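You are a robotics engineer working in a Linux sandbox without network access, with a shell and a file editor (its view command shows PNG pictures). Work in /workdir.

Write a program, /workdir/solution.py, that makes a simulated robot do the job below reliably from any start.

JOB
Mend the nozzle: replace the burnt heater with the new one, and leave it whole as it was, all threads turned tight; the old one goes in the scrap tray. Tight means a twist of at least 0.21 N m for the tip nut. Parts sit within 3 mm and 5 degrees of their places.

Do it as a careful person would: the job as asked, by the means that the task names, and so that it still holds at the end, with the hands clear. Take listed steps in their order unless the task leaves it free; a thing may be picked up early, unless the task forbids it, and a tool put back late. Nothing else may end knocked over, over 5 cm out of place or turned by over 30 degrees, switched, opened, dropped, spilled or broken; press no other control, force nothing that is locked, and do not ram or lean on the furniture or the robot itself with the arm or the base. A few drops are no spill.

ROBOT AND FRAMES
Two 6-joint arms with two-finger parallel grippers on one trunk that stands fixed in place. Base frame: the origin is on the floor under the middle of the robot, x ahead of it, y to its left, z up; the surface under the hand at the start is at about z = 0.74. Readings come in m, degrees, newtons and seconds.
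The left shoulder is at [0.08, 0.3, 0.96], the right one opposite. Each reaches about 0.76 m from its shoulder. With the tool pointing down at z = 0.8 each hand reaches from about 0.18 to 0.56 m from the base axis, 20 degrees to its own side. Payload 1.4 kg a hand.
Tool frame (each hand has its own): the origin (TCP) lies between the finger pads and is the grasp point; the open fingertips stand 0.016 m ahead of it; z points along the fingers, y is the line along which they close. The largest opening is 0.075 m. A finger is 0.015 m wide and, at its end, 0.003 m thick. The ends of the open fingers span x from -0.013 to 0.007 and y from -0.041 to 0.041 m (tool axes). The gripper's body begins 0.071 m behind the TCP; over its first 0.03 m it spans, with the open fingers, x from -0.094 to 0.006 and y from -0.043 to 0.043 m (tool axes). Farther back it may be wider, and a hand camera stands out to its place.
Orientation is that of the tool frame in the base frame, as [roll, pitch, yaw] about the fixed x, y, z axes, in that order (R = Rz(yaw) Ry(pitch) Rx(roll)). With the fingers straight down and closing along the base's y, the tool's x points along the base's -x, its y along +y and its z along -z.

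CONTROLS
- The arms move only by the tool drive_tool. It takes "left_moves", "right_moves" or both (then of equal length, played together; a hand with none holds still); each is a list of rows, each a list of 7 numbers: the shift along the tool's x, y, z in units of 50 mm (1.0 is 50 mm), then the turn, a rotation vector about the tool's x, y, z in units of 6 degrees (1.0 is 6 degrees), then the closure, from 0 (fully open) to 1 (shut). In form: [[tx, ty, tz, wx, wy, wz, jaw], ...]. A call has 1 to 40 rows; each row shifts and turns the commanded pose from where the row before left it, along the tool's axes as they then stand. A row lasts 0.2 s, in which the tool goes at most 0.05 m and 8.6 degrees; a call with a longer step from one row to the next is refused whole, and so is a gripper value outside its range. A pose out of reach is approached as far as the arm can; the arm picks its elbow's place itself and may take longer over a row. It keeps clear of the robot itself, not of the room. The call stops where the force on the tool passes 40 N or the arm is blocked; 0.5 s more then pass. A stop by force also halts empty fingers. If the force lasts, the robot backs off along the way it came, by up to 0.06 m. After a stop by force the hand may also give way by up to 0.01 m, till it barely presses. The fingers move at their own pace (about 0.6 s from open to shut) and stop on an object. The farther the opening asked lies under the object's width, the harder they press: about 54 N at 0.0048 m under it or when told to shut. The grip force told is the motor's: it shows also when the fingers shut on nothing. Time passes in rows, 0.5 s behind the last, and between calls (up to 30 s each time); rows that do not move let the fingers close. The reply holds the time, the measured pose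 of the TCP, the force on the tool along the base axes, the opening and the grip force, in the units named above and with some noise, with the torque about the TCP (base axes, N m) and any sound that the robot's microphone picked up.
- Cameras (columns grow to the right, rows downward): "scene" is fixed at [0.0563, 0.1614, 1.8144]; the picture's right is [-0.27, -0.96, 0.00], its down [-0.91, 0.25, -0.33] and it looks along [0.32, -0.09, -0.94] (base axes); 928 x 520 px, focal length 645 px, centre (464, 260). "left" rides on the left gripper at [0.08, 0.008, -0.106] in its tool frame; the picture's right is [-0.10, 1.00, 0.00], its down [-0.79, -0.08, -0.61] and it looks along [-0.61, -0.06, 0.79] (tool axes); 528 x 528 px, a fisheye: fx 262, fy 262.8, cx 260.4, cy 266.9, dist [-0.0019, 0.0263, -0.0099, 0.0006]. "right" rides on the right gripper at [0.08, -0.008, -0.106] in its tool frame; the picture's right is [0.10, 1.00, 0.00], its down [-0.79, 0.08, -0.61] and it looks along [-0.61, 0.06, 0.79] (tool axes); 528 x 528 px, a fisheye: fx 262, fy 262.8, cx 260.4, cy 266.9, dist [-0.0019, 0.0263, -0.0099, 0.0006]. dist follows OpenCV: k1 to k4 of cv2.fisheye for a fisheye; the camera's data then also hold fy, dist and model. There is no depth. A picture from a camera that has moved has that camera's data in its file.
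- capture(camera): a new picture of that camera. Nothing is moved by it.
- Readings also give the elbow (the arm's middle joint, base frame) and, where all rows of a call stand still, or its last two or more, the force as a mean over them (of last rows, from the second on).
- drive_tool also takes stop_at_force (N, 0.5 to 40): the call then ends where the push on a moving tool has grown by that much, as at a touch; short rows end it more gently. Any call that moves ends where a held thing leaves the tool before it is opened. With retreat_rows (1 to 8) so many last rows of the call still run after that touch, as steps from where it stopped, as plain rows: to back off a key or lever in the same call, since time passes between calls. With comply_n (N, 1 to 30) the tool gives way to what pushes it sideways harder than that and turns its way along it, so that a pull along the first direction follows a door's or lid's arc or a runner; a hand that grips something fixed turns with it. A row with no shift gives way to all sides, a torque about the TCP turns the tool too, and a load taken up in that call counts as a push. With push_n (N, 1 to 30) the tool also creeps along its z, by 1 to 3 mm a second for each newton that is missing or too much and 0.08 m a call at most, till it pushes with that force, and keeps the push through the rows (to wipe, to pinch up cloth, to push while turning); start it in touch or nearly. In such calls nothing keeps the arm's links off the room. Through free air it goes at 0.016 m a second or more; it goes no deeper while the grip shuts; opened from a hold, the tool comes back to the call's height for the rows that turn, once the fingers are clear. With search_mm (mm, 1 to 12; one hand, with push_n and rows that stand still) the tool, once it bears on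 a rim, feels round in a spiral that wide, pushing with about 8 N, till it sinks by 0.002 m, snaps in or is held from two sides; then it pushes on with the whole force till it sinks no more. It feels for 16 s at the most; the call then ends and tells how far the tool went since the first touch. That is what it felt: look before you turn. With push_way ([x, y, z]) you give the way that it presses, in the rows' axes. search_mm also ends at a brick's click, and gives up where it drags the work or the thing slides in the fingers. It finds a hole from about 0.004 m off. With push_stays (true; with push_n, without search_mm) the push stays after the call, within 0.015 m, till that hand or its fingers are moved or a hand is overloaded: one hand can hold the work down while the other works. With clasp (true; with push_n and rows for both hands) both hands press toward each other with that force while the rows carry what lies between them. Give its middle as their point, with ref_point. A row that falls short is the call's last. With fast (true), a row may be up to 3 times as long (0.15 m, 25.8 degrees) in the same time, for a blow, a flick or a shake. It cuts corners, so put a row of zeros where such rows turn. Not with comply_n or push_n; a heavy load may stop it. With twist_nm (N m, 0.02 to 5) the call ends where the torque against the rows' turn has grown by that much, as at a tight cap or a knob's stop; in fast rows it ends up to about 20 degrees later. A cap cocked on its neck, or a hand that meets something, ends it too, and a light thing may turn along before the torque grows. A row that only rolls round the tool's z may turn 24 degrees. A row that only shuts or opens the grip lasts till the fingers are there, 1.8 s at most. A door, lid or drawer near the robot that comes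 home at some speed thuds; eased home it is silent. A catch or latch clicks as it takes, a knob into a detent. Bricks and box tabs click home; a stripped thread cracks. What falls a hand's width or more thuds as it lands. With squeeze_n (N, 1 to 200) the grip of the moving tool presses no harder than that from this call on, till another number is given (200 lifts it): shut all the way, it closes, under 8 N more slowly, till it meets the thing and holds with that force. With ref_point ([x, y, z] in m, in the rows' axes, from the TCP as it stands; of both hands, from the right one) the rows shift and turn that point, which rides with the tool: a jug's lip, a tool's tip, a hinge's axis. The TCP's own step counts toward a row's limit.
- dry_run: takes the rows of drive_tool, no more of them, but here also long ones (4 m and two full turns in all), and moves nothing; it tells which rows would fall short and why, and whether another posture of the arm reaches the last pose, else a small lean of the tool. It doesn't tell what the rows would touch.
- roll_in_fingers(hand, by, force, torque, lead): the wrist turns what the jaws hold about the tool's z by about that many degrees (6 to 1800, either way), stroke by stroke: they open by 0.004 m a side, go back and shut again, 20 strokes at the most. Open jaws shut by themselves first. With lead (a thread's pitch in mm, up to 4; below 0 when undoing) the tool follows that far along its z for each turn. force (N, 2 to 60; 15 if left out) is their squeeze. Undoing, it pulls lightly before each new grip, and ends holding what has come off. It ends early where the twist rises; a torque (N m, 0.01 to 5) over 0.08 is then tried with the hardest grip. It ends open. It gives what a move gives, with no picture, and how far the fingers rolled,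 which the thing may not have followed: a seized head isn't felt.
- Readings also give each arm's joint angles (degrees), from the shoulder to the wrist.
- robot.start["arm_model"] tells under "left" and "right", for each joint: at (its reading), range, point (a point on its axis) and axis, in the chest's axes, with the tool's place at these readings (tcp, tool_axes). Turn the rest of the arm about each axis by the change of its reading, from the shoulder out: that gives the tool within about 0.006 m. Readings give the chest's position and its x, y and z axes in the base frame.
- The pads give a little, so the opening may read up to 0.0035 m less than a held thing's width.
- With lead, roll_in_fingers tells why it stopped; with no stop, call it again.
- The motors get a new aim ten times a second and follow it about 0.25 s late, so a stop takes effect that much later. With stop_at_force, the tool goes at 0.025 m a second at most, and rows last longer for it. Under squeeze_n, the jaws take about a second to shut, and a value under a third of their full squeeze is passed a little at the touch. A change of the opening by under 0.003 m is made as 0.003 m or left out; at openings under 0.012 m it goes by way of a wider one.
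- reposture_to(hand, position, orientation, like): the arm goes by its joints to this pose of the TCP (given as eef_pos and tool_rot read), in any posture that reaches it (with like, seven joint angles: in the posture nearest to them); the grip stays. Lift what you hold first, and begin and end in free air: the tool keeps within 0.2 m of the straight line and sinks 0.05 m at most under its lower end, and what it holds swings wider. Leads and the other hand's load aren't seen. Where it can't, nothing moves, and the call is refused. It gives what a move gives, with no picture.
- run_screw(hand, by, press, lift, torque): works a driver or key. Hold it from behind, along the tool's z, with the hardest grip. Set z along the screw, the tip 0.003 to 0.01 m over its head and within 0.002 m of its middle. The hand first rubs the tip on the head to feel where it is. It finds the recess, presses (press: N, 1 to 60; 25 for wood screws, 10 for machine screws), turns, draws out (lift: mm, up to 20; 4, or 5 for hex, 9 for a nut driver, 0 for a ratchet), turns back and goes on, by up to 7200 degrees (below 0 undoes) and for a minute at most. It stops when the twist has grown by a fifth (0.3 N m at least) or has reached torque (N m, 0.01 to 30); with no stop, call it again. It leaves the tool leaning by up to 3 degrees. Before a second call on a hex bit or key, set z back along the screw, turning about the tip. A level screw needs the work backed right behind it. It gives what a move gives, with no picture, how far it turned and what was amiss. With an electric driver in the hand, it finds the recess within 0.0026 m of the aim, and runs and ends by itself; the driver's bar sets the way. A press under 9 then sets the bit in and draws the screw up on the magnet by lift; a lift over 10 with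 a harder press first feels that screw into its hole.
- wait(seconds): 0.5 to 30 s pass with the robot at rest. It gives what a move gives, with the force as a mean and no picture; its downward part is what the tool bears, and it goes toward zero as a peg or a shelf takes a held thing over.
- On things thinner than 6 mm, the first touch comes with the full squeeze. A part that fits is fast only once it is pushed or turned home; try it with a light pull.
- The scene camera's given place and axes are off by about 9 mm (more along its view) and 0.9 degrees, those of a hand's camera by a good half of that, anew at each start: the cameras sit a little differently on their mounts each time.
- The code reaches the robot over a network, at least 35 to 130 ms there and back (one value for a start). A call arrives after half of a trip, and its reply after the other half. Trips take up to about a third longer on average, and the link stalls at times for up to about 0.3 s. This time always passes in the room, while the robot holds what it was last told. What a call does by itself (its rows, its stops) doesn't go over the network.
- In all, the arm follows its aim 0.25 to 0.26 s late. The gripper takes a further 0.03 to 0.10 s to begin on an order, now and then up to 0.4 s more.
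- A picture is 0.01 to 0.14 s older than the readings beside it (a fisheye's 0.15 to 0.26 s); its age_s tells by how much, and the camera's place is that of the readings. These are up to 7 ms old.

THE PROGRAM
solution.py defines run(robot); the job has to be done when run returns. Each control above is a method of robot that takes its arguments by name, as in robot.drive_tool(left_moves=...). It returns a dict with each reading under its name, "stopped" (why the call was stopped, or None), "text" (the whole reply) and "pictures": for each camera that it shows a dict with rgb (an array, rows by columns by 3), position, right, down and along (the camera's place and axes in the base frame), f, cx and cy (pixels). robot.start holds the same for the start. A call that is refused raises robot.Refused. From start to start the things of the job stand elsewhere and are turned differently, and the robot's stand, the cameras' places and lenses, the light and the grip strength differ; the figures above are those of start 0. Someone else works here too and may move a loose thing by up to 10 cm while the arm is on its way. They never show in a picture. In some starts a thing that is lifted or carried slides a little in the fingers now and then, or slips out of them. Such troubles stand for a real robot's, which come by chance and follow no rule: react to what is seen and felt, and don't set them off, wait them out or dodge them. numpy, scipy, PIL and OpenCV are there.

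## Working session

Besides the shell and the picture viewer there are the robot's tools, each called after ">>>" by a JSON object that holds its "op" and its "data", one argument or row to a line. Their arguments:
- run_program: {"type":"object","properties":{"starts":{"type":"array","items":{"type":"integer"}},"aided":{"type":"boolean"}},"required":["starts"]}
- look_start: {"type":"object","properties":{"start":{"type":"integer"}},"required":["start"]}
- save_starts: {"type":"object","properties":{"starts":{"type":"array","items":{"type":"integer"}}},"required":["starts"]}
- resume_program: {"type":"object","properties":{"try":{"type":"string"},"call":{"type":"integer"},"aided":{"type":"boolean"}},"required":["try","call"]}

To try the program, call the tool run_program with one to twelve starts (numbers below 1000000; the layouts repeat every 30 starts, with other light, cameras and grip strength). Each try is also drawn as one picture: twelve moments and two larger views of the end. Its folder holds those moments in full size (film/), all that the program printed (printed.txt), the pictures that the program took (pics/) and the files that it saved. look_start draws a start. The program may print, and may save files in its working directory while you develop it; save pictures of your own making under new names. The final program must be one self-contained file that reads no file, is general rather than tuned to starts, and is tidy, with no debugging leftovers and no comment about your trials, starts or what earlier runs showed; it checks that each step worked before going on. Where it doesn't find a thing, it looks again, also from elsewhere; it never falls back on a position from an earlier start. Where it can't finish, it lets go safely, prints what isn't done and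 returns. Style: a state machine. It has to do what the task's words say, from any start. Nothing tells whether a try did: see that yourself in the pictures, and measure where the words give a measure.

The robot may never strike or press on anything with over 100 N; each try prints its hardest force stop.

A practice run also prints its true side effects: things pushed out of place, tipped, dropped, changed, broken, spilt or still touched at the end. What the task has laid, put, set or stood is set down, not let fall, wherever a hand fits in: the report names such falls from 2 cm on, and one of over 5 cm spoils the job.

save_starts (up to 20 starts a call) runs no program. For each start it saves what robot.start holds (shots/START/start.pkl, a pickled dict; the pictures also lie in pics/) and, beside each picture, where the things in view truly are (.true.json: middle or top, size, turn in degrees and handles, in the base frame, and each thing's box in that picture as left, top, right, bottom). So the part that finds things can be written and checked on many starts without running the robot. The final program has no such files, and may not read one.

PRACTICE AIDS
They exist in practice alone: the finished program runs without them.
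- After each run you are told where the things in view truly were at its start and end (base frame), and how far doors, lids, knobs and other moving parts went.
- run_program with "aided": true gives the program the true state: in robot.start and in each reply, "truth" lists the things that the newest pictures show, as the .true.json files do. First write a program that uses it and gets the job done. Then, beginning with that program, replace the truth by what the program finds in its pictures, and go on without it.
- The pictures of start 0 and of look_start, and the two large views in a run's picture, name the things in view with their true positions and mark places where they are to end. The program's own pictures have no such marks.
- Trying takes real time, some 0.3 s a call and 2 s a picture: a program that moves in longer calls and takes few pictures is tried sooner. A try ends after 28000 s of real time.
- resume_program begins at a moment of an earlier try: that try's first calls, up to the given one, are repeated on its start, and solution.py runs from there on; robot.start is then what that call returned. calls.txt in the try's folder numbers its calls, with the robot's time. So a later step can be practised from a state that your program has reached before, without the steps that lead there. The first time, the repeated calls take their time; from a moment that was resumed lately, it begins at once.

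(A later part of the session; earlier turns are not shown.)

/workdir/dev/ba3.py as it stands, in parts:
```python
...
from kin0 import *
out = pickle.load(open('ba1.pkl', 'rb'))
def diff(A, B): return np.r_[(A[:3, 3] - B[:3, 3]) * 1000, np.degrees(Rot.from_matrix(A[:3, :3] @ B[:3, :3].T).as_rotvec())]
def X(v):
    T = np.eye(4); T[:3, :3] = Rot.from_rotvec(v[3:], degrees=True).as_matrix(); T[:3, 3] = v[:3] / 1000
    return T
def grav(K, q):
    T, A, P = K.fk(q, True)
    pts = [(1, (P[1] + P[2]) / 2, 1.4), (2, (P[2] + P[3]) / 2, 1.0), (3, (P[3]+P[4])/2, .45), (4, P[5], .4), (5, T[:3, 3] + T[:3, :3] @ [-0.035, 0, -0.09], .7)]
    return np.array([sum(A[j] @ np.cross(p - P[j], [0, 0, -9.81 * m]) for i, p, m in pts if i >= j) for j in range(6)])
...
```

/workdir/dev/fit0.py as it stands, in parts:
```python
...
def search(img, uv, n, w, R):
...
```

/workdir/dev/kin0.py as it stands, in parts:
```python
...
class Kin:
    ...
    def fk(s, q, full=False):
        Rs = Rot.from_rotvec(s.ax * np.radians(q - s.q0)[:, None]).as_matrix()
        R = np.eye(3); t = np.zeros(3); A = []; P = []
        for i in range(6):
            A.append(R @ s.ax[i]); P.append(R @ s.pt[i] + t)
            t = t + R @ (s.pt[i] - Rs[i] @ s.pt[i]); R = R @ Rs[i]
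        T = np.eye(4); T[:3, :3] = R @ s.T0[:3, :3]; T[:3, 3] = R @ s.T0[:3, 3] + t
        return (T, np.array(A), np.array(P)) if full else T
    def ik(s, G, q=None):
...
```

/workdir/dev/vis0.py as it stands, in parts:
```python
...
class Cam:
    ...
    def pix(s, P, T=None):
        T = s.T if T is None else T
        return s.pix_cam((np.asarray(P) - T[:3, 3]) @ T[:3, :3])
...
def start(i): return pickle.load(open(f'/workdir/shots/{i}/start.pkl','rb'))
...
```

```bash
cd /workdir/dev && python3 -c "import matplotlib" ; cat > ba4.py <<'E'
from ba3 import *
for st in (20,0):
    side='left'
    am, rows = out[st, side]
    K = Kin({'arm_model': am}, side)
    s = start(st); Tm = np.eye(4); Tm[:3, :3] = Rot.from_euler('xyz', s[side + '_tool_rot'], degrees=True).as_matrix(); Tm[:3, 3] = s[side + '_eef_pos']
    mount = np.linalg.inv(Tm) @ Cam(s['pictures'][side]).T
    for r in rows:
        r['q'] = K.ik(r['Tc'] @ np.linalg.inv(mount), r['q'])[0]; r['g'] = grav(K, r['q']); r['lag'] = K.ik(r['cmd'], r['q'])[0] - r['q']
    def f(x):
        o, s, m = x.reshape(3, 6)
        return np.concatenate([diff(r['T'], K.fk(r['q'] + o + s * r['g']) @ X(m) @ mount) * [1, 1, 1, 4, 4, 4] for r in rows] + [x * np.r_[[.1]*6,[2]*6,[.1]*6]])
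    res = least_squares(f, np.zeros(18), loss='soft_l1'); print(res.x.reshape(3,6).round(2))
    qp=rows[0]['q']
    np.set_printoptions(formatter={'float':lambda v:f'{v:5.1f}'})
    for r in rows[:28]:
        qt = K.ik(r['T'] @ np.linalg.inv(X(res.x[12:]) @ mount), r['q'])[0]
        print(r['q'].round(0).astype(int), 'mv', (r['q']-qp).round(0).astype(int), 'lag', r['lag'], 'err', qt - r['q']); qp=r['q']
    np.set_printoptions(formatter=None)
    break
E
python3 ba4.py
```

```text
[[ -1.17   4.73 -11.27   4.66   1.13  -0.05]
 [ -0.    -0.1    1.41  -1.25   0.18  -0.03]
 [ -1.68   1.03  -0.92  -0.42  -0.06  -0.74]]
[ 23   5 114  24  86 -14] mv [0 0 0 0 0 0] lag [  0.3  -0.8   0.5  -0.9  -0.7  -0.1] err [ -1.1   4.2  -2.9   3.2   0.8   0.2]
[ 28  19  88  57  81 -19] mv [  5  14 -26  32  -5  -5] lag [  0.2   0.7  -0.6   0.7  -0.6  -0.5] err [ -1.2   3.5  -3.2   4.1   1.4   0.3]
[37 29 70 72 88 80] mv [  9  10 -18  15   7  99] lag [  0.3   1.0  -0.8   1.0   0.4   0.3] err [ -1.4   3.9  -3.9   4.5   1.3  -0.1]
[17 46 46 81 82 76] mv [-20  17 -24   9  -7  -4] lag [ -0.1   0.9  -0.8   0.8  -0.8   0.0] err [ -0.3   5.7  -7.3   6.1   1.4   0.8]
[37 25 85 41 90 71] mv [ 20 -21  39 -39   8  -5] lag [ -0.0  -0.7   0.2  -0.4   0.6  -0.4] err [ -1.3   3.9  -3.2   3.8   0.9  -0.1]
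[36 29 73 79 93 59] mv [ -1   4 -12  38   3 -12] lag [  0.1   1.5  -1.6   1.1   0.6   0.1] err [ -1.1   3.7  -3.7   4.0   1.5   0.1]
[35 39 54 69 90 42] mv [ -2  10 -19 -10  -3 -17] lag [ -0.0   0.7  -0.3  -0.3  -0.5  -0.2] err [ -1.0   5.1  -6.3   5.8   1.3   0.0]
[ 21   0 113  39  78  44] mv [-14 -38  59 -31 -12   2] lag [ -0.2  -0.9   0.6  -0.6  -0.5   0.5] err [ -0.6   4.4  -2.9   3.1   1.1   0.3]
[ 29  44  46  83  97 -45] mv [  8  44 -67  44  19 -89] lag [  0.1   0.9  -0.6   1.1   0.6  -0.6] err [ -0.8   6.8  -9.8   7.4   1.6   0.5]
[ 40   8 105  41  95 -10] mv [ 11 -37  59 -42  -2  35] lag [  0.2  -1.1   0.7  -0.6   0.5   0.4] err [ -1.9   3.4  -1.9   2.8   0.6  -0.7]
[ 33  48  39  81  92 -50] mv [ -7  40 -67  41  -3 -40] lag [ -0.3   1.1  -1.5   2.5   0.0  -0.4] err [ -0.7   7.1  -8.2   8.3   1.5   0.4]
[ 28  33  66  72  90 -22] mv [ -5 -15  27 -10  -2  27] lag [ -0.3  -1.3   0.9  -0.9  -0.7   0.6] err [ -0.8   4.3  -4.9   5.1   1.4   0.2]
[43 38 60 73 86 10] mv [15  6 -6  1 -4 33] lag [  0.1   0.0   0.8   0.1  -0.5   0.5] err [ -1.5   4.3  -4.8   5.2   1.5  -0.3]
[ 35  11 105  35  95 -57] mv [ -8 -27  46 -37   9 -67] lag [ -0.3  -1.1   0.8  -0.6  -0.8  -0.4] err [ -1.4   3.9  -2.9   3.5   0.8  -0.3]
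[ 32   7 114  28  83  77] mv [ -3  -4   9  -8 -12 134] lag [  0.1  -0.7   0.3  -0.7  -0.4   0.5] err [ -1.5   4.3  -2.9   3.5   0.8  -0.2]
[22 30 71 69 86 73] mv [-10  23 -43  41   3  -5] lag [ -0.1   1.1  -1.0   1.2   0.6   0.0] err [ -0.6   4.3  -4.8   4.7   1.1   0.4]
[ 30  16  88  66  94 -17] mv [  8 -14  17  -3   8 -90] lag [  0.4  -1.0   0.9  -1.0   0.6  -0.1] err [ -1.4   3.3  -2.6   3.7   1.1   0.0]
[ 44  27  82  56 103 -30] mv [ 15  11  -6 -10  10 -13] lag [  0.1   0.7   0.1  -0.8   0.6  -0.5] err [ -2.0   3.6  -3.3   3.9   0.8  -0.8]
[30 23 86 56 88 -6] mv [-15  -3   4   0 -16  24] lag [ -0.1  -1.1   0.5  -0.1  -0.8   0.6] err [ -1.1   3.9  -3.6   4.3   1.2  -0.1]
[46 33 65 68 97 19] mv [ 16   9 -21  13   9  25] lag [  0.2   0.9  -1.0   1.1   0.6   0.6] err [ -1.7   3.9  -4.0   4.5   1.0  -0.5]
[ 26  -4 116  39  90  18] mv [-20 -36  50 -30  -6  -1] lag [ -0.1  -1.0   0.5  -0.1  -0.7  -0.2] err [ -1.1   3.8  -1.8   2.3   1.0  -0.0]
[ 34  20  94  35 106 -76] mv [  9  24 -22  -3  15 -94] lag [  0.1   0.4  -0.1  -0.6   0.7  -0.2] err [ -1.1   4.7  -4.5   4.4   1.3  -0.2]
[ 33  21  88  58  79 -74] mv [ -1   1  -6  22 -26   2] lag [ -0.4   0.6  -0.4   0.8  -0.6  -0.1] err [ -0.4   4.8  -4.5   4.7   2.2   0.5]
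[ 27  15 105  29  95  71] mv [ -6  -6  17 -29  15 145] lag [  0.2  -0.8  -0.0   0.3   0.5   0.8] err [ -1.3   4.2  -3.3   3.5   0.6  -0.1]
[ 24  12 103  37  81 -59] mv [  -3   -3   -2    7  -14 -130] lag [ -0.3  -1.1   0.8   0.4  -0.7  -0.2] err [ -0.7   4.1  -3.2   3.4   1.2   0.5]
[34 21 83 57 87 11] mv [ 10  10 -20  21   6  70] lag [  0.1   0.9  -0.9   0.9   0.4   0.5] err [ -1.5   3.9  -3.6   4.2   0.9  -0.3]
[29 28 72 73 85 50] mv [ -5   6 -11  16  -2  39] lag [ -0.2   0.9  -0.7   0.8  -0.8   0.7] err [ -0.8   4.1  -4.2   4.5   1.5   0.2]
[43 29 73 60 89  7] mv [ 14   1   1 -13   4 -44] lag [  0.1  -0.6   0.4  -0.4   0.4  -0.2] err [ -1.7   4.0  -3.7   4.4   0.9  -0.4]Traceback (most recent call last):
  File "<string>", line 1, in <module>
    import matplotlib
ModuleNotFoundError: No module named 'matplotlib'
```

```bash
cd /workdir/dev && python3 - <<'E'
from fit0 import *
ims=[]
for st in (0,25):
    log = pickle.load(open(f'/workdir/runs/004_start{st}/log.pkl', 'rb'))
    js=[e for e in log if e['tag']=='jaw' and e['cam']=='left']
    print([e['state']['left_finger_gap'] for e in js])
    ims.append(np.hstack([cv2.resize((255*(js[i]['r']['pictures']['left']['rgb'][200:460,140:400]/255.)**.6).astype(np.uint8),None,fx=2.5,fy=2.5,interpolation=cv2.INTER_CUBIC) for i in (0,2,4)]))
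cv2.imwrite('/workdir/pics/a.png',np.vstack(ims)[...,::-1])
E
```

```text
[0.075, 0.053, 0.038, 0.023, 0.0, 0.075]
[0.075, 0.0531, 0.0379, 0.023, 0.0, 0.075]
```

View /workdir/pics/a.png

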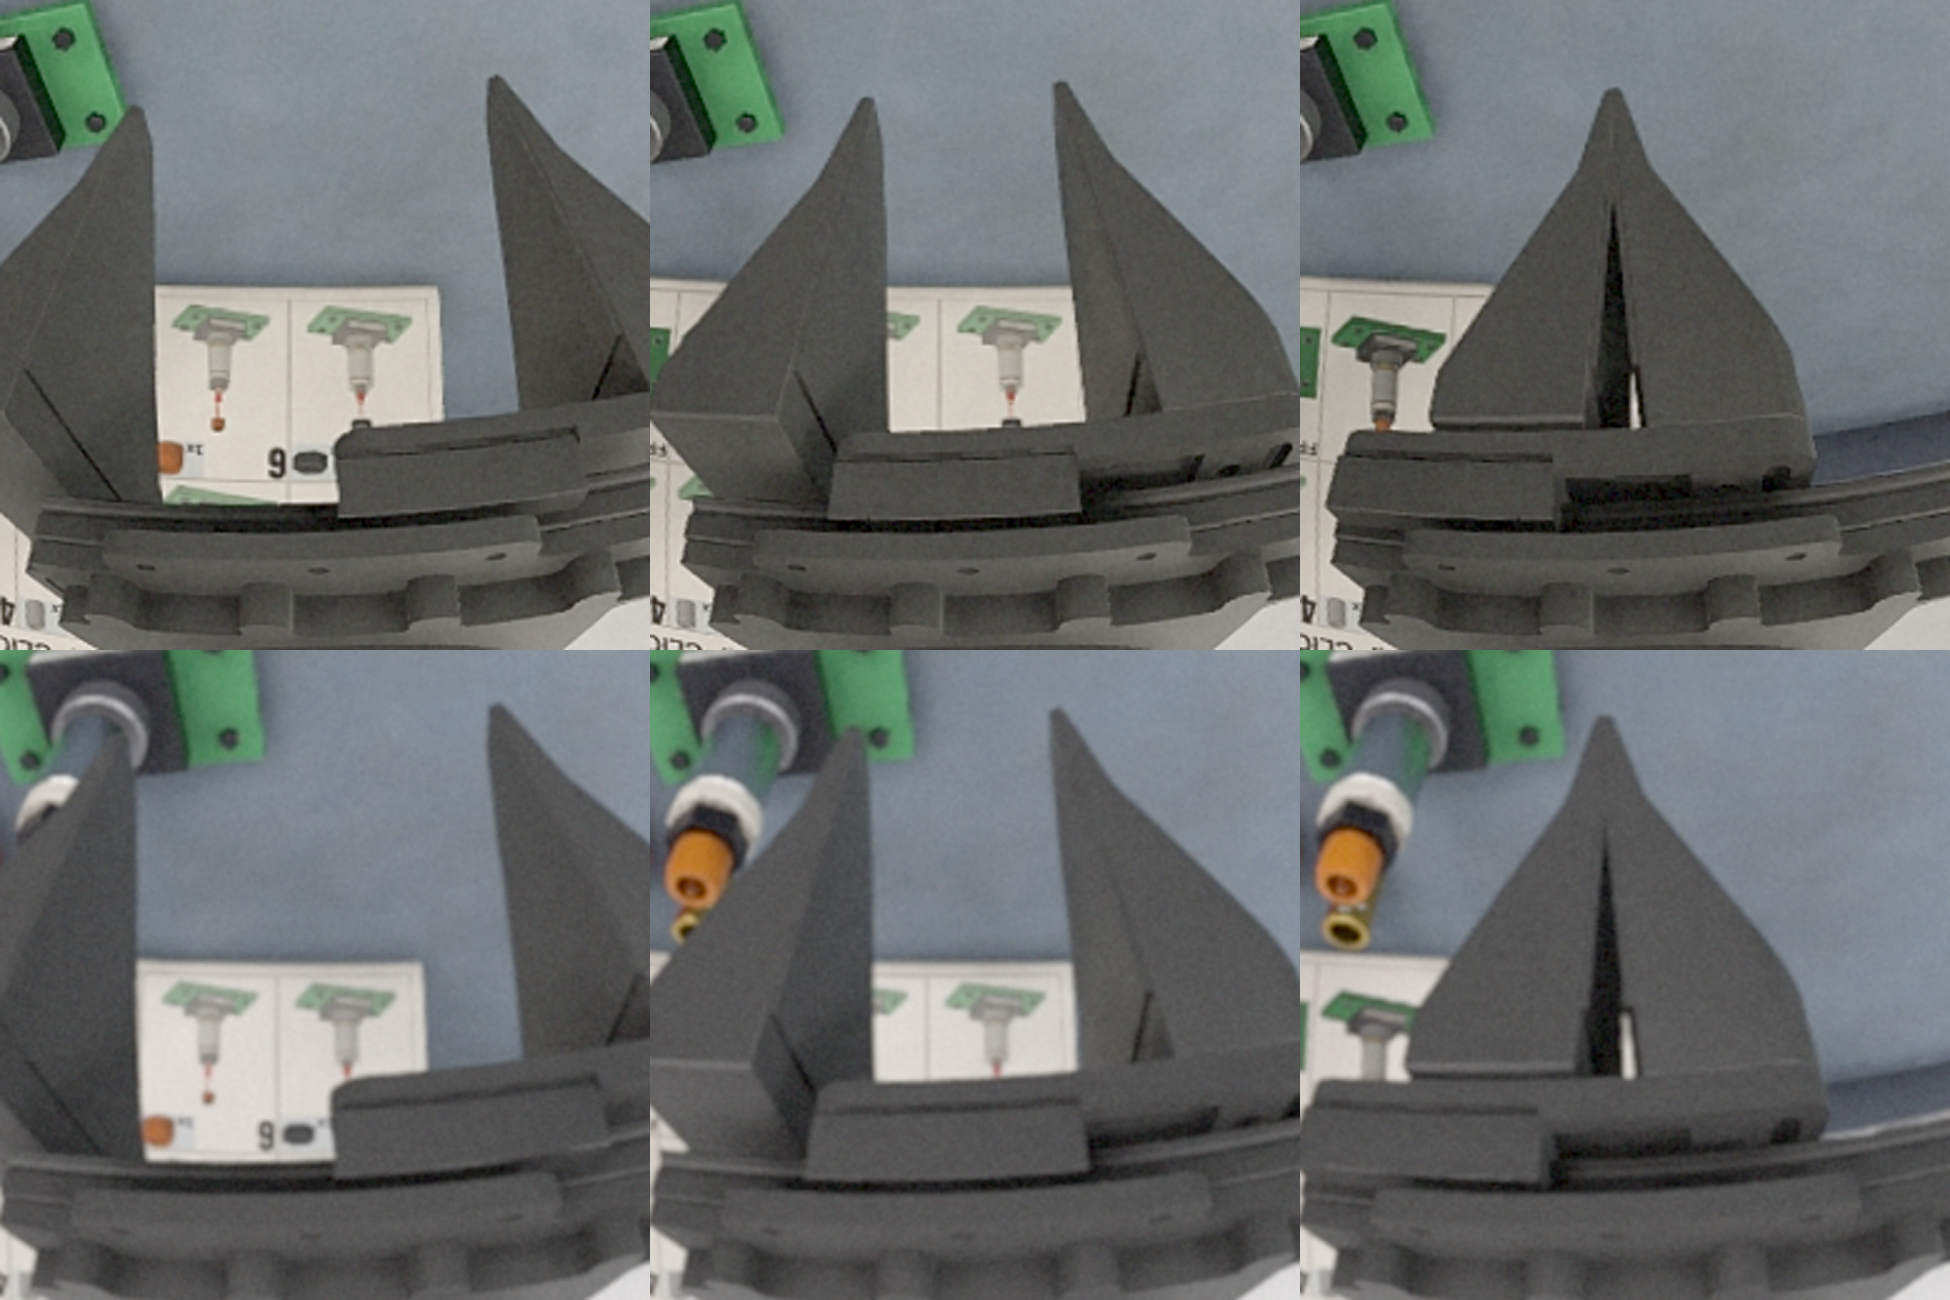

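```bash
cd /workdir/dev && cat > fing.py <<'E'
from fit0 import *
from ba3 import X
from scipy.sparse import lil_matrix
def pose(r, side):
    Tm = np.eye(4); Tm[:3, :3] = Rot.from_euler('xyz', r[side + '_tool_rot'], degrees=True).as_matrix(); Tm[:3, 3] = r[side + '_eef_pos']; return Tm
NOM = {}
sets = []
for side in ('left', 'right'):
    Ms = [np.linalg.inv(pose(start(i), side)) @ Cam(start(i)['pictures'][side]).T for i in range(30)]
    T = np.eye(4); T[:3, 3] = np.mean([m[:3, 3] for m in Ms], 0); T[:3, :3] = Rot.from_matrix([m[:3, :3] for m in Ms]).mean().as_matrix()
    NOM[side] = T
    if __name__ == '__main__': print(side, T, np.std([m[:3, 3] for m in Ms], 0), {(start(i)['pictures'][side]['f'],start(i)['pictures'][side]['cx']) for i in range(30)})
    for i in range(30):
        pics = [(Cam(start(i)['pictures'][side]), 0.075)]
        if i in (0, 1, 20, 25):
            log = pickle.load(open(f'/workdir/runs/004_start{i}/log.pkl', 'rb'))
            pics += [(Cam(e['r']['pictures'][side]), e['state'][side + '_finger_gap']) for e in log if e['tag'] == 'jaw' and e['cam'] == side]
        sets.append(dict(side=side, i=i, pics=pics, m=np.zeros(6)))
def tri():
    cam = sets[0]['pics'][0][0]
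    obs = {'inb': [(1, .075, 519, 408), (1, .038, 437, 422), (-1, .075, 160, 440), (-1,.038,239,432)],
           'ink': [(1, .075, 487, 118), (1, .038, 404, 125), (-1, .075, 152, 145), (-1, .038, 233, 140)],
           'tin': [(1, .075, 490, 77), (1, .038, 406, 84), (-1, .075, 139, 106), (-1, .038, 222, 97)],
           'tout': [(1, .075, 499, 75), (1, .038, 415, 82), (-1, .075, 130, 107), (-1, .038, 213, 98), (1, 0, 317, 88), (-1, 0, 308, 90)],
           'outk': [(1, .075, 560, 148), (1, .038, 465, 160), (-1, .075, 80, 185), (-1, .038, 170, 178), (1, 0, 350, 168), (-1, 0, 278, 172)],
           'sh': [(1, .038, 625, 325), (-1, .038, 40, 345), (1, 0, 490, 345), (-1, 0, 140, 368)]}
    def f(x):
        V = x[:18].reshape(6, 3) / 1000; M = X(x[18:]) @ NOM['left']
        return np.concatenate([cam.pix(np.array([v[0], s * (g / 2 + v[1]), v[2]]), M) - [140 + u / 2.5 - .3, 200 + w / 2.5 - .3] for v, o in zip(V, obs.values()) for s, g, u, w in o] + [x[18:] * [.2, .2, .2, 2, 2, 2]])
    r = least_squares(f, np.zeros(24), loss='soft_l1'); print(r.x[:18].reshape(6, 3).round(1), r.x[18:], np.abs(r.fun).mean())
    return r.x[:18].reshape(6, 3)
def fsamples(cam, M, V, gap, step=3.):
    out = []
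    for s in (1, -1):
        W = V / 1000 * [1, s, 1] + [0, s * gap / 2, 0]; uv = cam.pix(W, M)
        for e in range(len(V) - 1):
            if gap < 0.01 and e < 3: continue
            L = np.linalg.norm(uv[e + 1] - uv[e]); n = max(2, int(L / (step if L > 25 else 1.5)))
            for t in (np.arange(n) + .5) / n:
                if e == 0 and t < 0.15 or e == 4 and t > 0.9: continue
                out.append((s, e, t))
    s, e, t = np.array(out).T; e = e.astype(int)
    uv = cam.pix(fpts(V, gap, s, e, t), M); tg = cam.pix(fpts(V, gap, s, e, t + .001), M) - uv; tg /= np.linalg.norm(tg, axis=1)[:, None]
    return s, e, t, uv, np.stack([tg[:, 1], -tg[:, 0]], 1) * s[:, None]
def fpts(V, gap, s, e, t):
    P = (V[e] * (1 - t[:, None]) + V[e + 1] * t[:, None]) / 1000
    P[:, 1] = s * (P[:, 1] + gap / 2); return P
def fmatch(cam, M, V, gap, R):
    s, e, t, uv, n = fsamples(cam, M, V, gap)
    off, ok, b = search(cam.rgb.astype(np.float32), uv, n, np.array([-.2, -.4, -.4]), R)
    return s[ok], e[ok], t[ok], (uv + off[:, None] * n)[ok], n[ok]
def fres(cam, M, V, gap, m): return ((cam.pix(fpts(V, gap, *m[:3]), M) - m[3]) * m[4]).sum(1)
PRI = np.array([1 / 3, 1 / 3, 1 / 3, 1 / .35, 1 / .35, 1 / .35]) * 0.7
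def mnt(st, m): return NOM[st['side']] @ X(m)
def ffit(st, V, Rs=(20, 12, 6, 3, 2)):
    for R in Rs:
        ms = [fmatch(c, mnt(st, st['m']), V, g, R) for c, g in st['pics']]
        r = least_squares(lambda x: np.concatenate([fres(c, mnt(st, x), V, g, m) for (c, g), m in zip(st['pics'], ms)] + [x * PRI]), st['m'], loss='cauchy', f_scale=max(.4, R / 6), max_nfev=15)
        st['m'] = r.x
    st['ms'] = ms; st['res'] = np.median(abs(r.fun))
if __name__ == '__main__':
    V = tri()
    for st in sets: ffit(st, V)
    for it in range(4):
        def parts(x):
            return [np.concatenate([fres(c, mnt(st, m), x[:18].reshape(6, 3), g, ms) for (c, g), ms in zip(st['pics'], st['ms'])] + [m * PRI]) for st, m in zip(sets, x[18:].reshape(-1, 6))]
        x0 = np.r_[V.ravel(), np.concatenate([st['m'] for st in sets])]
        ln = np.cumsum([0] + [len(p) for p in parts(x0)]); sp = lil_matrix((ln[-1] + 18, len(x0))); sp[:, :18] = 1
        for k in range(len(sets)): sp[ln[k]:ln[k + 1], 18 + 6 * k:24 + 6 * k] = 1
        r = least_squares(lambda x: np.concatenate(parts(x) + [(x[:18] - x0[:18]) * .3]), x0, jac_sparsity=sp, loss='cauchy', f_scale=.4, max_nfev=15, x_scale='jac', tr_options=dict(atol=1e-10,btol=1e-10))
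        V = r.x[:18].reshape(6, 3)
        for st, m in zip(sets, r.x[18:].reshape(-1, 6)): st['m'] = m; ffit(st, V, (4, 2))
        A = np.array([st['m'] for st in sets])
        print(V.round(2).tolist(), np.median(abs(r.fun)), A.mean(0), A.std(0), flush=True)
    print([round(float(st['res']), 2) for st in sets])
    for st in sets:
        if len(st['pics']) > 1:
            print(st['i'], st['side'], st['m'].round(2), end=' '); s2 = dict(st); s2['pics'] = st['pics'][:1]; ffit(s2, V, (3, 2)); print(s2['m'].round(2), (mnt(st, st['m']) @ np.linalg.inv(mnt(s2, s2['m'])))[:3, 3] * 1000)
    pickle.dump((V, {(st['i'], st['side']): mnt(st, st['m']) for st in sets}, NOM), open('fing.pkl', 'wb'))
    ims = []
    for st, k in ((sets[0], 0), (sets[0], 3), (sets[50], 5)):
        c, g = st['pics'][k]; im = cv2.resize(c.rgb, None, fx=3, fy=3, interpolation=cv2.INTER_CUBIC)
        for p in fsamples(c, mnt(st, st['m']), V, g)[3]: cv2.circle(im, tuple(np.round((p + .5) * 3 - .5).astype(int)), 1, (255, 255, 0), -1)
        ims.append(im[600:1200, 450:1130])
    cv2.imwrite('/workdir/pics/a.png', np.hstack(ims)[..., ::-1])
E
sed -i 's/^out = pickle.load/out = pickle.load/' ba3.py; time python3 fing.py
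```

```text
left [[-0.0975 -0.7869 -0.6093  0.0795]
 [ 0.9952 -0.0771 -0.0597  0.0077]
 [ 0.     -0.6122  0.7907 -0.1068]
 [ 0.      0.      0.      1.    ]] [0.0006 0.0007 0.0002] {(262.0, 260.4)}
right [[ 0.0973 -0.787  -0.6092  0.0795]
 [ 0.9953  0.077   0.0596 -0.0079]
 [ 0.     -0.6121  0.7907 -0.1058]
 [ 0.      0.      0.      1.    ]] [0.0005 0.0006 0.0002] {(262.0, 260.4)}
[[-48.2   2.7 -34.7]
 [ -1.2  -0.2  10.4]
 [  8.8   0.4  11.4]
 [ 11.7   1.1   6.9]
 [ 10.2   6.4 -17.2]
 [  7.9  23.5 -55.2]] [ 0.     -3.1812  0.0001  0.2729  0.      0.137 ] 0.7287892123319635
[[-47.0, 1.99, -37.83], [-2.46, -0.15, 9.89], [9.21, 0.2, 10.46], [10.0, 2.59, 10.32], [9.62, 7.35, -17.51], [8.51, 23.42, -55.77]] 0.13441495390442526 [-0.0079  3.9442 -4.3937  1.412   0.0646 -0.0119] [2.8162 3.1098 5.9562 0.3034 0.3082 0.3248]
[[-46.79, 1.93, -38.33], [-3.21, -0.12, 9.46], [9.04, 0.21, 10.79], [10.04, 2.6, 10.29], [9.58, 7.38, -17.43], [8.53, 23.43, -55.75]] 0.1167335173307298 [-0.0122  3.9283 -4.4022  1.4146  0.0664 -0.013 ] [2.8396 3.1097 5.9558 0.3031 0.3233 0.3209]
[[-46.74, 1.93, -38.44], [-3.59, -0.11, 9.18], [8.95, 0.22, 10.96], [10.06, 2.59, 10.27], [9.57, 7.39, -17.39], [8.53, 23.43, -55.74]] 0.11563312826825492 [-0.0167  3.9119 -4.4044  1.4117  0.0681 -0.0138] [2.8514 3.1071 5.9548 0.3014 0.3274 0.3195]
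[[-46.73, 1.93, -38.47], [-3.79, -0.11, 9.0], [8.89, 0.22, 11.05], [10.07, 2.59, 10.26], [9.56, 7.4, -17.38], [8.54, 23.43, -55.74]] 0.11670066033118734 [-0.0124  3.8974 -4.4064  1.4066  0.0662 -0.0134] [2.8531 3.1075 5.9548 0.3021 0.3262 0.3184]
[0.11, 0.13, 0.09, 0.13, 0.08, 0.12, 0.09, 0.08, 0.09, 0.1, 0.1, 0.11, 0.13, 0.1, 0.09, 0.07, 0.1, 0.12, 0.11, 0.13, 0.13, 0.09, 0.13, 0.09, 0.1, 0.17, 0.13, 0.09, 0.1, 0.09, 0.13, 0.15, 0.11, 0.12, 0.09, 0.12, 0.1, 0.09, 0.09, 0.09, 0.11, 0.08, 0.08, 0.12, 0.09, 0.12, 0.13, 0.09, 0.1, 0.12, 0.11, 0.1, 0.08, 0.11, 0.13, 0.16, 0.09, 0.1, 0.12, 0.1]
0 left [-1.35  4.57 -1.75  1.64 -0.7  -0.15] [-1.33  4.58 -1.77  1.64 -0.71 -0.15] [-0.0084  0.0027  0.017 ]
1 left [-3.9   0.39 -8.03  1.13  0.24  0.28] [-3.43  0.42 -8.17  1.13  0.06  0.34] [-0.0481 -0.0308  0.1206]
20 left [ 2.19  1.25 -0.88  1.47 -0.03  0.41] [ 2.42  1.28 -0.94  1.5  -0.13  0.43] [-0.0547 -0.0011  0.0415]
25 left [-1.73  7.03  6.29  1.29  0.25 -0.26] [-1.08  7.11  6.27  1.35 -0.02 -0.19] [-0.051  -0.0521 -0.009 ]
0 right [ 3.17 10.18 -4.96  1.24  0.11  0.14] [ 3.   10.14 -4.85  1.26  0.17  0.09] [ 0.0139  0.048  -0.1376]
1 right [ -1.26   3.97 -11.06   1.49  -0.06   0.06] [ -1.5    3.91 -11.19   1.44   0.03   0.06] [-0.0391  0.0094  0.1323]
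20 right [ 0.62  4.83  7.17  2.    0.08 -0.03] [ 0.36  4.8   7.18  1.99  0.18 -0.08] [ 0.0063  0.0507 -0.0169]
25 right [  2.82   8.18 -10.12   1.2    0.37   0.23] [  2.49   8.13 -10.15   1.19   0.49   0.21] [-0.0194  0.0269  0.0157]
real	0m19.390s
user	0m24.214s
sys	0m0.609s
```

View /workdir/pics/a.png

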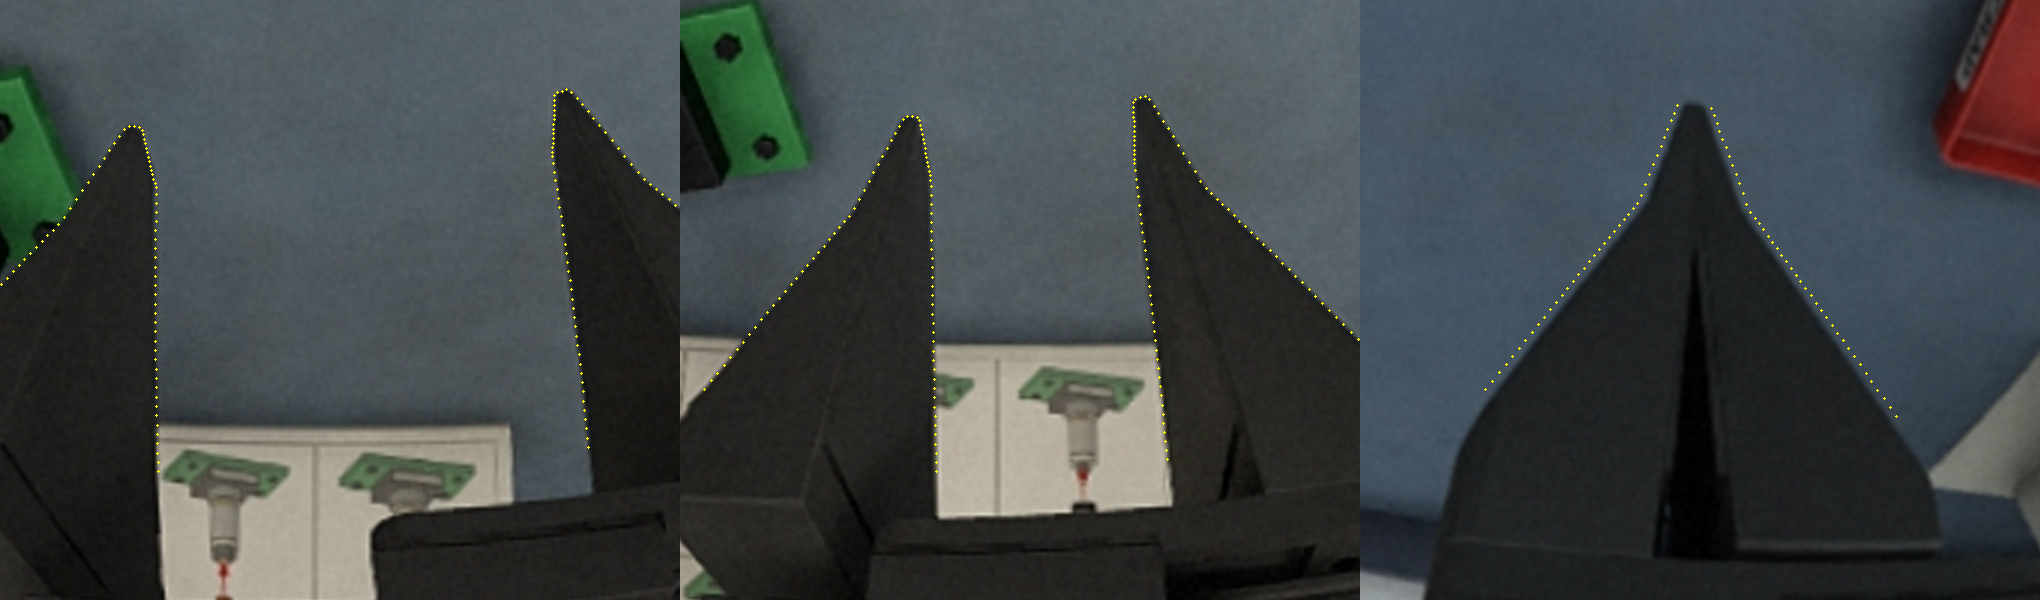

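```bash
cd /workdir/dev && cat > fing2.py <<'E'
from fing import *
V, MT, NOM = pickle.load(open('fing.pkl','rb'))
for st in (0,20):
    log = pickle.load(open(f'/workdir/runs/004_start{st}/log.pkl', 'rb'))
    print('start', (np.linalg.inv(pose(log[0]['r'],'left'))@Cam(log[0]['r']['pictures']['left']).T)[:3,3]*1000, pose(log[0]['r'],'left')[:3,3]*1000)
    for e in log[1:11]:
        print(e['tag'], (np.linalg.inv(pose(e['state'],'left'))@Cam(e['r']['pictures']['left']).T)[:3,3]*1000, pose(e['state'],'left')[:3,3]*1000, Cam(e['r']['pictures']['left']).T[:3,3]*1000)
# regauge
def f(x):
    G = X(np.array([x[0],0,x[1],0,x[2],0])); o=[]
    for (i,side),M in MT.items():
        D = np.linalg.inv(NOM[side]) @ G @ M
        o.append(np.r_[D[:3,3]*1000/[3,3,6], np.degrees(Rot.from_matrix(D[:3,:3]).as_rotvec())/.32])
    return np.concatenate(o)
r = least_squares(f, np.zeros(3)); print(r.x, r.fun.reshape(-1,6).mean(0), r.fun.reshape(-1,6).std(0))
G = X(np.array([r.x[0],0,r.x[1],0,r.x[2],0]))
V2 = V @ G[:3,:3].T + G[:3,3]*1000; print(V2.round(2).tolist())
pickle.dump((V2, {k: G@M for k,M in MT.items()}, NOM), open('fing2.pkl','wb'))
E
python3 fing2.py
```

```text
start [  78.6599    7.4778 -106.9649] [395.6 299.8 887. ]
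jaw [  78.7749    7.3277 -106.7475] [396.4 299.  953.3] [ 319.8  306.6 1061.6]
jaw [  79.1913    7.6518 -106.9066] [396.7 299.5 954. ] [ 319.3  307.3 1062.2]
jaw [  78.567     7.5653 -106.8495] [395.6 299.4 954.5] [ 319.2  307.1 1062.9]
jaw [  78.5866    7.5144 -106.7719] [395.8 299.1 954.7] [ 319.2  306.7 1062.9]
jaw [  78.6767    7.5605 -106.7813] [395.9 299.3 954.8] [ 319.2  307.  1063. ]
jaw [  78.6134    7.5223 -106.8512] [396.3 298.8 956.6] [ 319.3  306.6 1064.6]
pose [  78.6001    7.8252 -106.2817] [423.5 191.4 938.6] [316.1 258.9 976.6]
pose [  78.7025    8.1172 -106.4469] [392.  160.1 949.6] [ 319.9  240.4 1026.7]
pose [  78.952     7.2217 -106.7828] [371.5  52.1 969.4] [ 302.1    8.4 1074.1]
pose [  79.5393    6.8659 -106.7139] [496.3 144.1 960.8] [ 445.9   93.9 1073.5]
start [  80.3124    7.2988 -106.8619] [401.9 296.  884.9]
jaw [  80.5883    7.6126 -106.924 ] [402.5 296.  951.3] [ 321.1  306.1 1057.4]
jaw [  80.4838    7.3125 -107.0189] [402.5 296.  952.1] [ 321.2  305.8 1058.3]
jaw [  80.5847    7.3127 -106.9198] [402.6 296.  952.2] [ 321.2  305.8 1058.3]
jaw [  80.5847    7.3127 -106.9198] [402.6 296.  952.3] [ 321.2  305.8 1058.4]
jaw [  80.5859    7.4127 -106.9212] [402.7 295.7 952.4] [ 321.3  305.6 1058.5]
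jaw [  80.3868    7.5571 -106.7636] [402.9 296.2 952.6] [ 321.5  306.1 1058.4]
pose [  79.9223    7.3978 -107.1548] [422.5 144.5 937.1] [322.4 224.2 976.5]
pose [  79.8176    7.0384 -106.8859] [394.3 110.4 949.9] [ 330.   198.7 1026.8]
pose [  80.3257    8.2626 -107.1426] [374.4   2.5 972.1] [ 299.1  -34.2 1076.9]
pose [  80.1446    8.5897 -107.0347] [495.8  95.  962.2] [ 438.6   50.5 1074.9]
[-2.38    3.8979 -1.4142] [-0.0046  0.0027  0.0042 -0.0028  0.2067 -0.0439] [0.9511 1.0336 0.9934 0.9438 0.9461 0.9624]
[[-48.14, 1.93, -35.72], [-6.39, -0.11, 12.8], [6.23, 0.22, 15.16], [7.43, 2.59, 14.4], [7.61, 7.4, -13.24], [7.53, 23.43, -51.61]]
```

```bash
cd /workdir/dev && cat > ba5.py <<'E'
from ba3 import *
V, MT, NOM = pickle.load(open('fing2.pkl','rb'))
np.set_printoptions(formatter={'float':lambda v:f'{v:5.1f}'})
for st in (20,):
    side='left'
    am, rows = out[st, side]
    K = Kin({'arm_model': am}, side)
    qp=rows[0]['q']
    for r in rows[:24]:
        Tt = r['T'] @ np.linalg.inv(MT[st,side])
        lag = K.ik(r['cmd'], r['q'])[0] - r['q']
        d = diff(Tt, r['Tm']); R1 = Rot.from_euler('z', r['q'][0], degrees=True).as_matrix()
        print(r['q'].round(0).astype(int), 'lag', lag, 'dp', R1@d[:3], 'dw', R1@d[3:], 'dcam', R1@diff(r['Tc'], r['Tm']@NOM[side])[:3]); qp=r['q']
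for (st,side),(am,rows) in out.items():
    D=[]
    for r in rows:
        if r['n']<180: continue
        d = diff(r['T'] @ np.linalg.inv(MT[st,side]), r['Tm']); R1 = Rot.from_euler('z', r['q'][0]*(1 if side=='left' else -1), degrees=True).as_matrix()
        D.append(np.r_[R1@d[:3],R1@d[3:]])
    if D: print(st,side,np.mean(D,0),np.std(D,0))
E
python3 ba5.py
```

```text
[ 23   5 114  24  86 -14] lag [  0.4  -0.8   0.4  -0.7  -0.7  -0.1] dp [ -2.8   8.7 -10.5] dw [ -0.0   4.5   2.7] dcam [ -0.6  -0.1   0.1]
[ 28  19  88  56  81 -19] lag [  0.3   0.7  -0.8   0.8  -0.7  -0.6] dp [ -4.4  10.0  -3.0] dw [  1.0   4.5   2.8] dcam [ -0.5  -0.5   0.1]
[37 30 70 72 88 80] lag [  0.4   0.7  -0.4   0.9   0.4   0.3] dp [ -2.0  15.0  -6.0] dw [  1.2   4.5   2.6] dcam [ -0.8  -0.7   0.3]
[17 47 45 81 82 76] lag [ -0.1   0.4   0.2   0.3  -0.7  -0.1] dp [ -1.2   7.6  -9.4] dw [  1.4   4.7   2.3] dcam [ -1.1  -0.4   0.2]
[37 25 85 42 90 71] lag [ -0.1  -0.9   0.4  -0.5   0.5  -0.4] dp [ -1.5  13.6 -12.9] dw [  0.4   4.4   2.6] dcam [ -0.6  -0.7   0.0]
[36 29 72 79 93 59] lag [ -0.0   1.3  -1.2   1.0   0.6  -0.0] dp [ -0.6  11.2  -1.7] dw [  1.6   3.9   2.2] dcam [ -1.0  -0.6  -0.1]
[35 39 54 69 90 42] lag [ -0.1   0.6  -0.3  -0.3  -0.5  -0.3] dp [ -1.9  10.8  -7.4] dw [  0.9   4.5   2.4] dcam [ -0.4  -0.6   0.3]
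[ 21   0 113  38  78  44] lag [ -0.2  -0.9   0.6  -0.6  -0.5   0.4] dp [  1.8   7.2  -8.3] dw [  0.6   4.8   2.4] dcam [ -0.5  -0.7  -0.0]
[ 29  44  47  82  96 -45] lag [  0.2   1.0  -0.8   1.2   0.6  -0.6] dp [ -2.5   7.5  -2.9] dw [  1.4   4.2   2.6] dcam [ -0.7  -0.4   0.0]
[ 40   8 105  41  95 -10] lag [  0.3  -0.9   0.5  -0.5   0.5   0.4] dp [ -5.7  12.0  -8.0] dw [  0.4   4.3   2.5] dcam [ -0.1  -0.6   0.2]
[ 33  47  39  81  92 -50] lag [ -0.3   1.3  -1.8   2.7  -0.0  -0.4] dp [-13.3   6.7 -15.7] dw [  1.2   7.1   2.3] dcam [ -0.6  -0.3  -0.2]
[ 28  32  66  72  90 -22] lag [ -0.2  -1.3   0.7  -0.8  -0.7   0.6] dp [ -3.6   7.3  -2.2] dw [  1.2   4.4   2.4] dcam [ -0.5  -0.7   0.2]
[43 38 60 72 86 10] lag [  0.2   0.1   0.6   0.1  -0.5   0.5] dp [ -3.9  14.0  -4.4] dw [  1.4   4.7   2.5] dcam [ -0.2  -0.8   0.1]
[ 35  11 106  35  95 -57] lag [ -0.2  -1.0   0.6  -0.4  -0.7  -0.4] dp [ -5.5   9.2  -9.5] dw [  0.3   4.4   2.5] dcam [ -0.4  -0.6   0.1]
[ 32   7 114  28  83  77] lag [  0.0  -0.9   0.5  -0.7  -0.4   0.4] dp [  0.3  13.9 -13.0] dw [  0.3   4.9   2.7] dcam [ -0.6  -0.8   0.0]
[22 31 71 69 86 73] lag [ -0.1   0.8  -0.5   1.0   0.5  -0.1] dp [  0.3   8.3  -5.5] dw [  1.0   4.4   2.2] dcam [ -0.8  -0.7   0.0]
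[ 30  16  88  66  94 -17] lag [  0.5  -1.0   0.8  -0.8   0.6  -0.1] dp [ -4.7   9.1  -0.7] dw [  1.0   4.1   2.7] dcam [ -0.5  -0.7   0.2]
[ 44  27  82  56 103 -30] lag [  0.2   0.8  -0.1  -0.6   0.5  -0.5] dp [ -5.6  13.2  -4.6] dw [  0.7   4.1   2.4] dcam [ -0.3  -0.6   0.1]
[30 23 86 56 88 -6] lag [ -0.1  -1.0   0.5  -0.0  -0.9   0.6] dp [ -3.7   9.1  -3.8] dw [  1.0   4.5   2.3] dcam [ -0.6  -0.4   0.1]
[46 33 66 68 96 19] lag [  0.3   1.0  -1.0   1.2   0.7   0.5] dp [ -4.3  14.1  -4.6] dw [  0.9   4.3   2.5] dcam [ -0.6  -0.6   0.0]
[ 26  -4 116  39  90  18] lag [ -0.1  -1.1   0.4  -0.1  -0.7  -0.3] dp [ -2.8   7.6  -7.5] dw [  0.4   4.2   2.5] dcam [ -0.9  -0.5   0.4]
[ 34  20  94  35 105 -76] lag [  0.2   0.5  -0.3  -0.4   0.8  -0.1] dp [ -2.0   8.8 -11.4] dw [  0.6   4.3   2.5] dcam [ -0.3  -0.6  -0.1]
[ 33  21  88  58  79 -74] lag [ -0.1   0.6  -0.5   0.9  -0.6   0.1] dp [ -3.8   7.3  -7.3] dw [  1.8   5.2   2.4] dcam [ -0.5  -1.0   0.1]
[ 27  15 105  29  95  71] lag [  0.2  -1.0   0.2   0.1   0.5   0.8] dp [ -0.2  12.2 -12.0] dw [  0.1   4.4   2.6] dcam [ -0.5  -0.5   0.1]
0 left [  1.1  -4.2   2.7   0.6  -2.3  -2.0] [  1.8   1.6   2.0   0.4   0.3   0.2]
0 right [ -0.0   2.6   0.9  -1.2  -0.8   0.1] [  1.1   1.2   1.3   0.1   0.2   0.2]
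1 left [ -0.3   5.5  -4.0   2.4   2.8   2.1] [  1.5   2.1   2.7   0.5   0.3   0.4]
1 right [  1.5   7.6   4.7  -1.2  -3.3   0.2] [  1.7   1.2   1.5   0.2   0.2   0.1]
20 left [ -3.0  10.1  -6.9   0.9   4.5   2.5] [  2.6   2.5   3.6   0.5   0.5   0.2]
20 right [  3.0   5.9   2.7  -2.4  -2.2  -1.2] [  1.5   1.4   1.2   0.2   0.2   0.2]
25 left [  0.3  -0.2   0.8   1.2  -0.5   1.4] [  1.2   2.1   1.1   0.4   0.2   0.3]
```

```bash
cd /workdir/dev && cat > ba6.py <<'E'
from ba3 import *
V, MT, NOM = pickle.load(open('fing2.pkl','rb'))
np.set_printoptions(formatter={'float':lambda v:f'{v:6.2f}'})
def jac(K,q):
    T,A,P=K.fk(q,True); return T,np.vstack([np.cross(A,T[:3,3]-P).T*1000*np.pi/180,A.T])
data={}
for st in (0,1,20,25):
    side='left'; am, rows = out[st, side]; K = Kin({'arm_model': am}, side); D=[]
    for r in rows:
        if r['n']<200 or r['q'][2]<44: continue
        q=K.ik(r['Tm'],r['q'])[0]
        T,J=jac(K,q); g=grav(K,q); lag=K.ik(r['cmd'],q)[0]-q
        D.append(dict(q=q,T=T,J=J,g=g,lag=lag,Tt=r['T']@np.linalg.inv(MT[st,side]),Tm=r['Tm']))
    data[st]=(K,D)
W=np.array([1,1,1,5,5,5])
def feats(d):
    q,T,J,g,lag=d['q'],d['T'],d['J'],d['g'],d['lag']
    p=(T[:3,3]-[.06,.3,.96])*1000*np.pi/180
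    R=T[:3,:3]
    B=np.zeros((6,3)); B[:3]=np.array([np.cross(e,p) for e in np.eye(3)]).T; B[3:]=np.eye(3)
    F=dict(o=J,s=(J*g)[:,1:5],t=np.eye(6)[:,:3],r=B,l=J*np.tanh(lag/.2),L=J*lag,b=(J*np.tanh(g/.1))[:,3:5],m=np.vstack([R,np.zeros((3,3))]),n=np.vstack([np.zeros((3,3)),R]),
       k=J*np.radians(q-[30,20,80,55,90,0]), c=J*np.cos(np.radians(q)), S=J*np.sin(np.radians(q)))
    return F
for st,(K,D) in data.items():
    y=np.concatenate([diff(d['Tt'],d['Tm'])*W for d in D]); Fs=[feats(d) for d in D]
    for use in ('o','ot','ots','otsr','otsm','otsk','otsl','otsL','otsb','otsrmn','otslk','otslrmnk'):
        A=np.vstack([np.hstack([F[u] for u in use])*W[:,None] for F in Fs])
        x=np.linalg.solve(A.T@A+.02*np.eye(A.shape[1]),A.T@y); e=(y-A@x).reshape(-1,6)/W
        print(st,f'{use:9s}',e.std(0), len(x), x if use in ('ots','otsl') else '')
E
python3 ba6.py
```

```text
0 o         [  1.20   1.56   2.31   0.22   0.18   0.16] 6 
0 ot        [  0.95   1.28   0.69   0.15   0.13   0.16] 9 
0 ots       [  0.86   1.10   0.61   0.15   0.09   0.17] 13 [ -0.20  -0.81   1.10  -2.74  -0.06  -2.38  -9.12  -3.00   1.57   0.06  -0.11   0.58   1.36]
0 otsr      [  0.89   1.08   0.50   0.14   0.08   0.17] 16 
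0 otsm      [  0.72   0.91   0.60   0.14   0.09   0.17] 16 
0 otsk      [  0.78   1.07   0.55   0.16   0.08   0.16] 19 
0 otsl      [  0.79   1.08   0.56   0.15   0.09   0.12] 19 [ -0.18  -0.59   0.56  -2.71  -0.05  -2.35  -9.43  -2.64   1.94   0.05  -0.03   0.44   1.49  -0.12   0.02  -0.01  -0.04  -0.01  -0.07]
0 otsL      [  0.80   1.09   0.59   0.15   0.08   0.11] 19 
0 otsb      [  0.85   1.09   0.63   0.14   0.09   0.17] 15 
0 otsrmn    [  0.75   0.88   0.46   0.13   0.08   0.16] 22 
0 otslk     [  0.74   1.04   0.51   0.16   0.08   0.12] 25 
0 otslrmnk  [  0.61   0.71   0.34   0.13   0.07   0.09] 34 
1 o         [  1.90   2.13   2.11   0.20   0.14   0.18] 6 
1 ot        [  0.85   1.48   0.86   0.21   0.15   0.18] 9 
1 ots       [  0.80   1.32   0.63   0.19   0.12   0.18] 13 [  0.40  -0.77  -1.30   2.55   3.06   1.70  10.13  -5.64  -1.13   0.07   0.26   0.39   1.45]
1 otsr      [  0.81   1.32   0.63   0.19   0.12   0.18] 16 
1 otsm      [  0.77   1.09   0.63   0.19   0.13   0.18] 16 
1 otsk      [  0.74   1.28   0.55   0.20   0.11   0.17] 19 
1 otsl      [  0.67   1.18   0.60   0.19   0.12   0.14] 19 [  0.43  -0.37  -1.96   2.40   3.05   1.71   9.16  -4.98   0.41   0.06   0.37   0.22   1.53  -0.17  -0.01  -0.01  -0.01  -0.05  -0.03]
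1 otsL      [  0.68   1.15   0.61   0.19   0.12   0.14] 19 
1 otsb      [  0.79   1.32   0.64   0.19   0.13   0.18] 15 
1 otsrmn    [  0.78   1.07   0.63   0.18   0.12   0.17] 22 
1 otslk     [  0.64   1.13   0.52   0.20   0.12   0.13] 25 
1 otslrmnk  [  0.57   0.78   0.53   0.18   0.11   0.11] 34 
20 o         [  2.03   2.72   2.76   0.25   0.18   0.18] 6 
20 ot        [  0.96   1.55   0.97   0.21   0.15   0.18] 9 
20 ots       [  0.85   1.39   0.75   0.21   0.12   0.19] 13 [ -0.22  -0.99  -1.42   4.27   1.50   1.93  16.01  -3.73  -3.42   0.10   0.26   0.49   1.21]
20 otsr      [  0.87   1.37   0.74   0.20   0.12   0.17] 16 
20 otsm      [  0.78   1.17   0.74   0.20   0.13   0.18] 16 
20 otsk      [  0.79   1.38   0.67   0.21   0.12   0.18] 19 
20 otsl      [  0.70   1.28   0.71   0.21   0.12   0.14] 19 [ -0.21  -0.44  -2.58   4.31   1.50   1.95  14.87  -2.92  -2.33   0.08   0.42   0.21   1.39  -0.15   0.07   0.08  -0.02  -0.02  -0.02]
20 otsL      [  0.72   1.32   0.73   0.21   0.12   0.15] 19 
20 otsb      [  0.83   1.40   0.77   0.20   0.12   0.18] 15 
20 otsrmn    [  0.80   1.14   0.73   0.17   0.13   0.16] 22 
20 otslk     [  0.69   1.25   0.65   0.21   0.12   0.14] 25 
20 otslrmnk  [  0.59   0.88   0.58   0.16   0.12   0.10] 34 
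25 o         [  0.96   1.92   1.28   0.18   0.25   0.22] 6 
25 ot        [  0.87   1.94   0.86   0.17   0.24   0.22] 9 
25 ots       [  1.00   1.77   0.71   0.18   0.14   0.21] 13 [  0.44  -0.41   0.44  -0.92   1.55   1.65  -1.84  -1.03   1.27   0.05  -0.05   0.65   1.24]
25 otsr      [  1.03   1.75   0.71   0.17   0.14   0.20] 16 
25 otsm      [  0.63   1.02   0.63   0.17   0.14   0.21] 16 
25 otsk      [  0.92   1.55   0.64   0.21   0.15   0.20] 19 
25 otsl      [  1.00   1.44   0.71   0.17   0.13   0.22] 19 [  0.38  -0.38   0.52  -0.96   1.56   1.64  -1.91  -1.03   1.45   0.04  -0.06   0.65   1.13  -0.17   0.00  -0.03  -0.03  -0.06  -0.01]
25 otsL      [  0.96   1.71   0.67   0.18   0.14   0.21] 19 
25 otsb      [  0.99   1.76   0.73   0.17   0.14   0.21] 15 
25 otsrmn    [  0.63   1.02   0.64   0.16   0.12   0.20] 22 
25 otslk     [  0.93   1.31   0.64   0.19   0.14   0.20] 25 
25 otslrmnk  [  0.65   0.68   0.58   0.15   0.10   0.18] 34 
```

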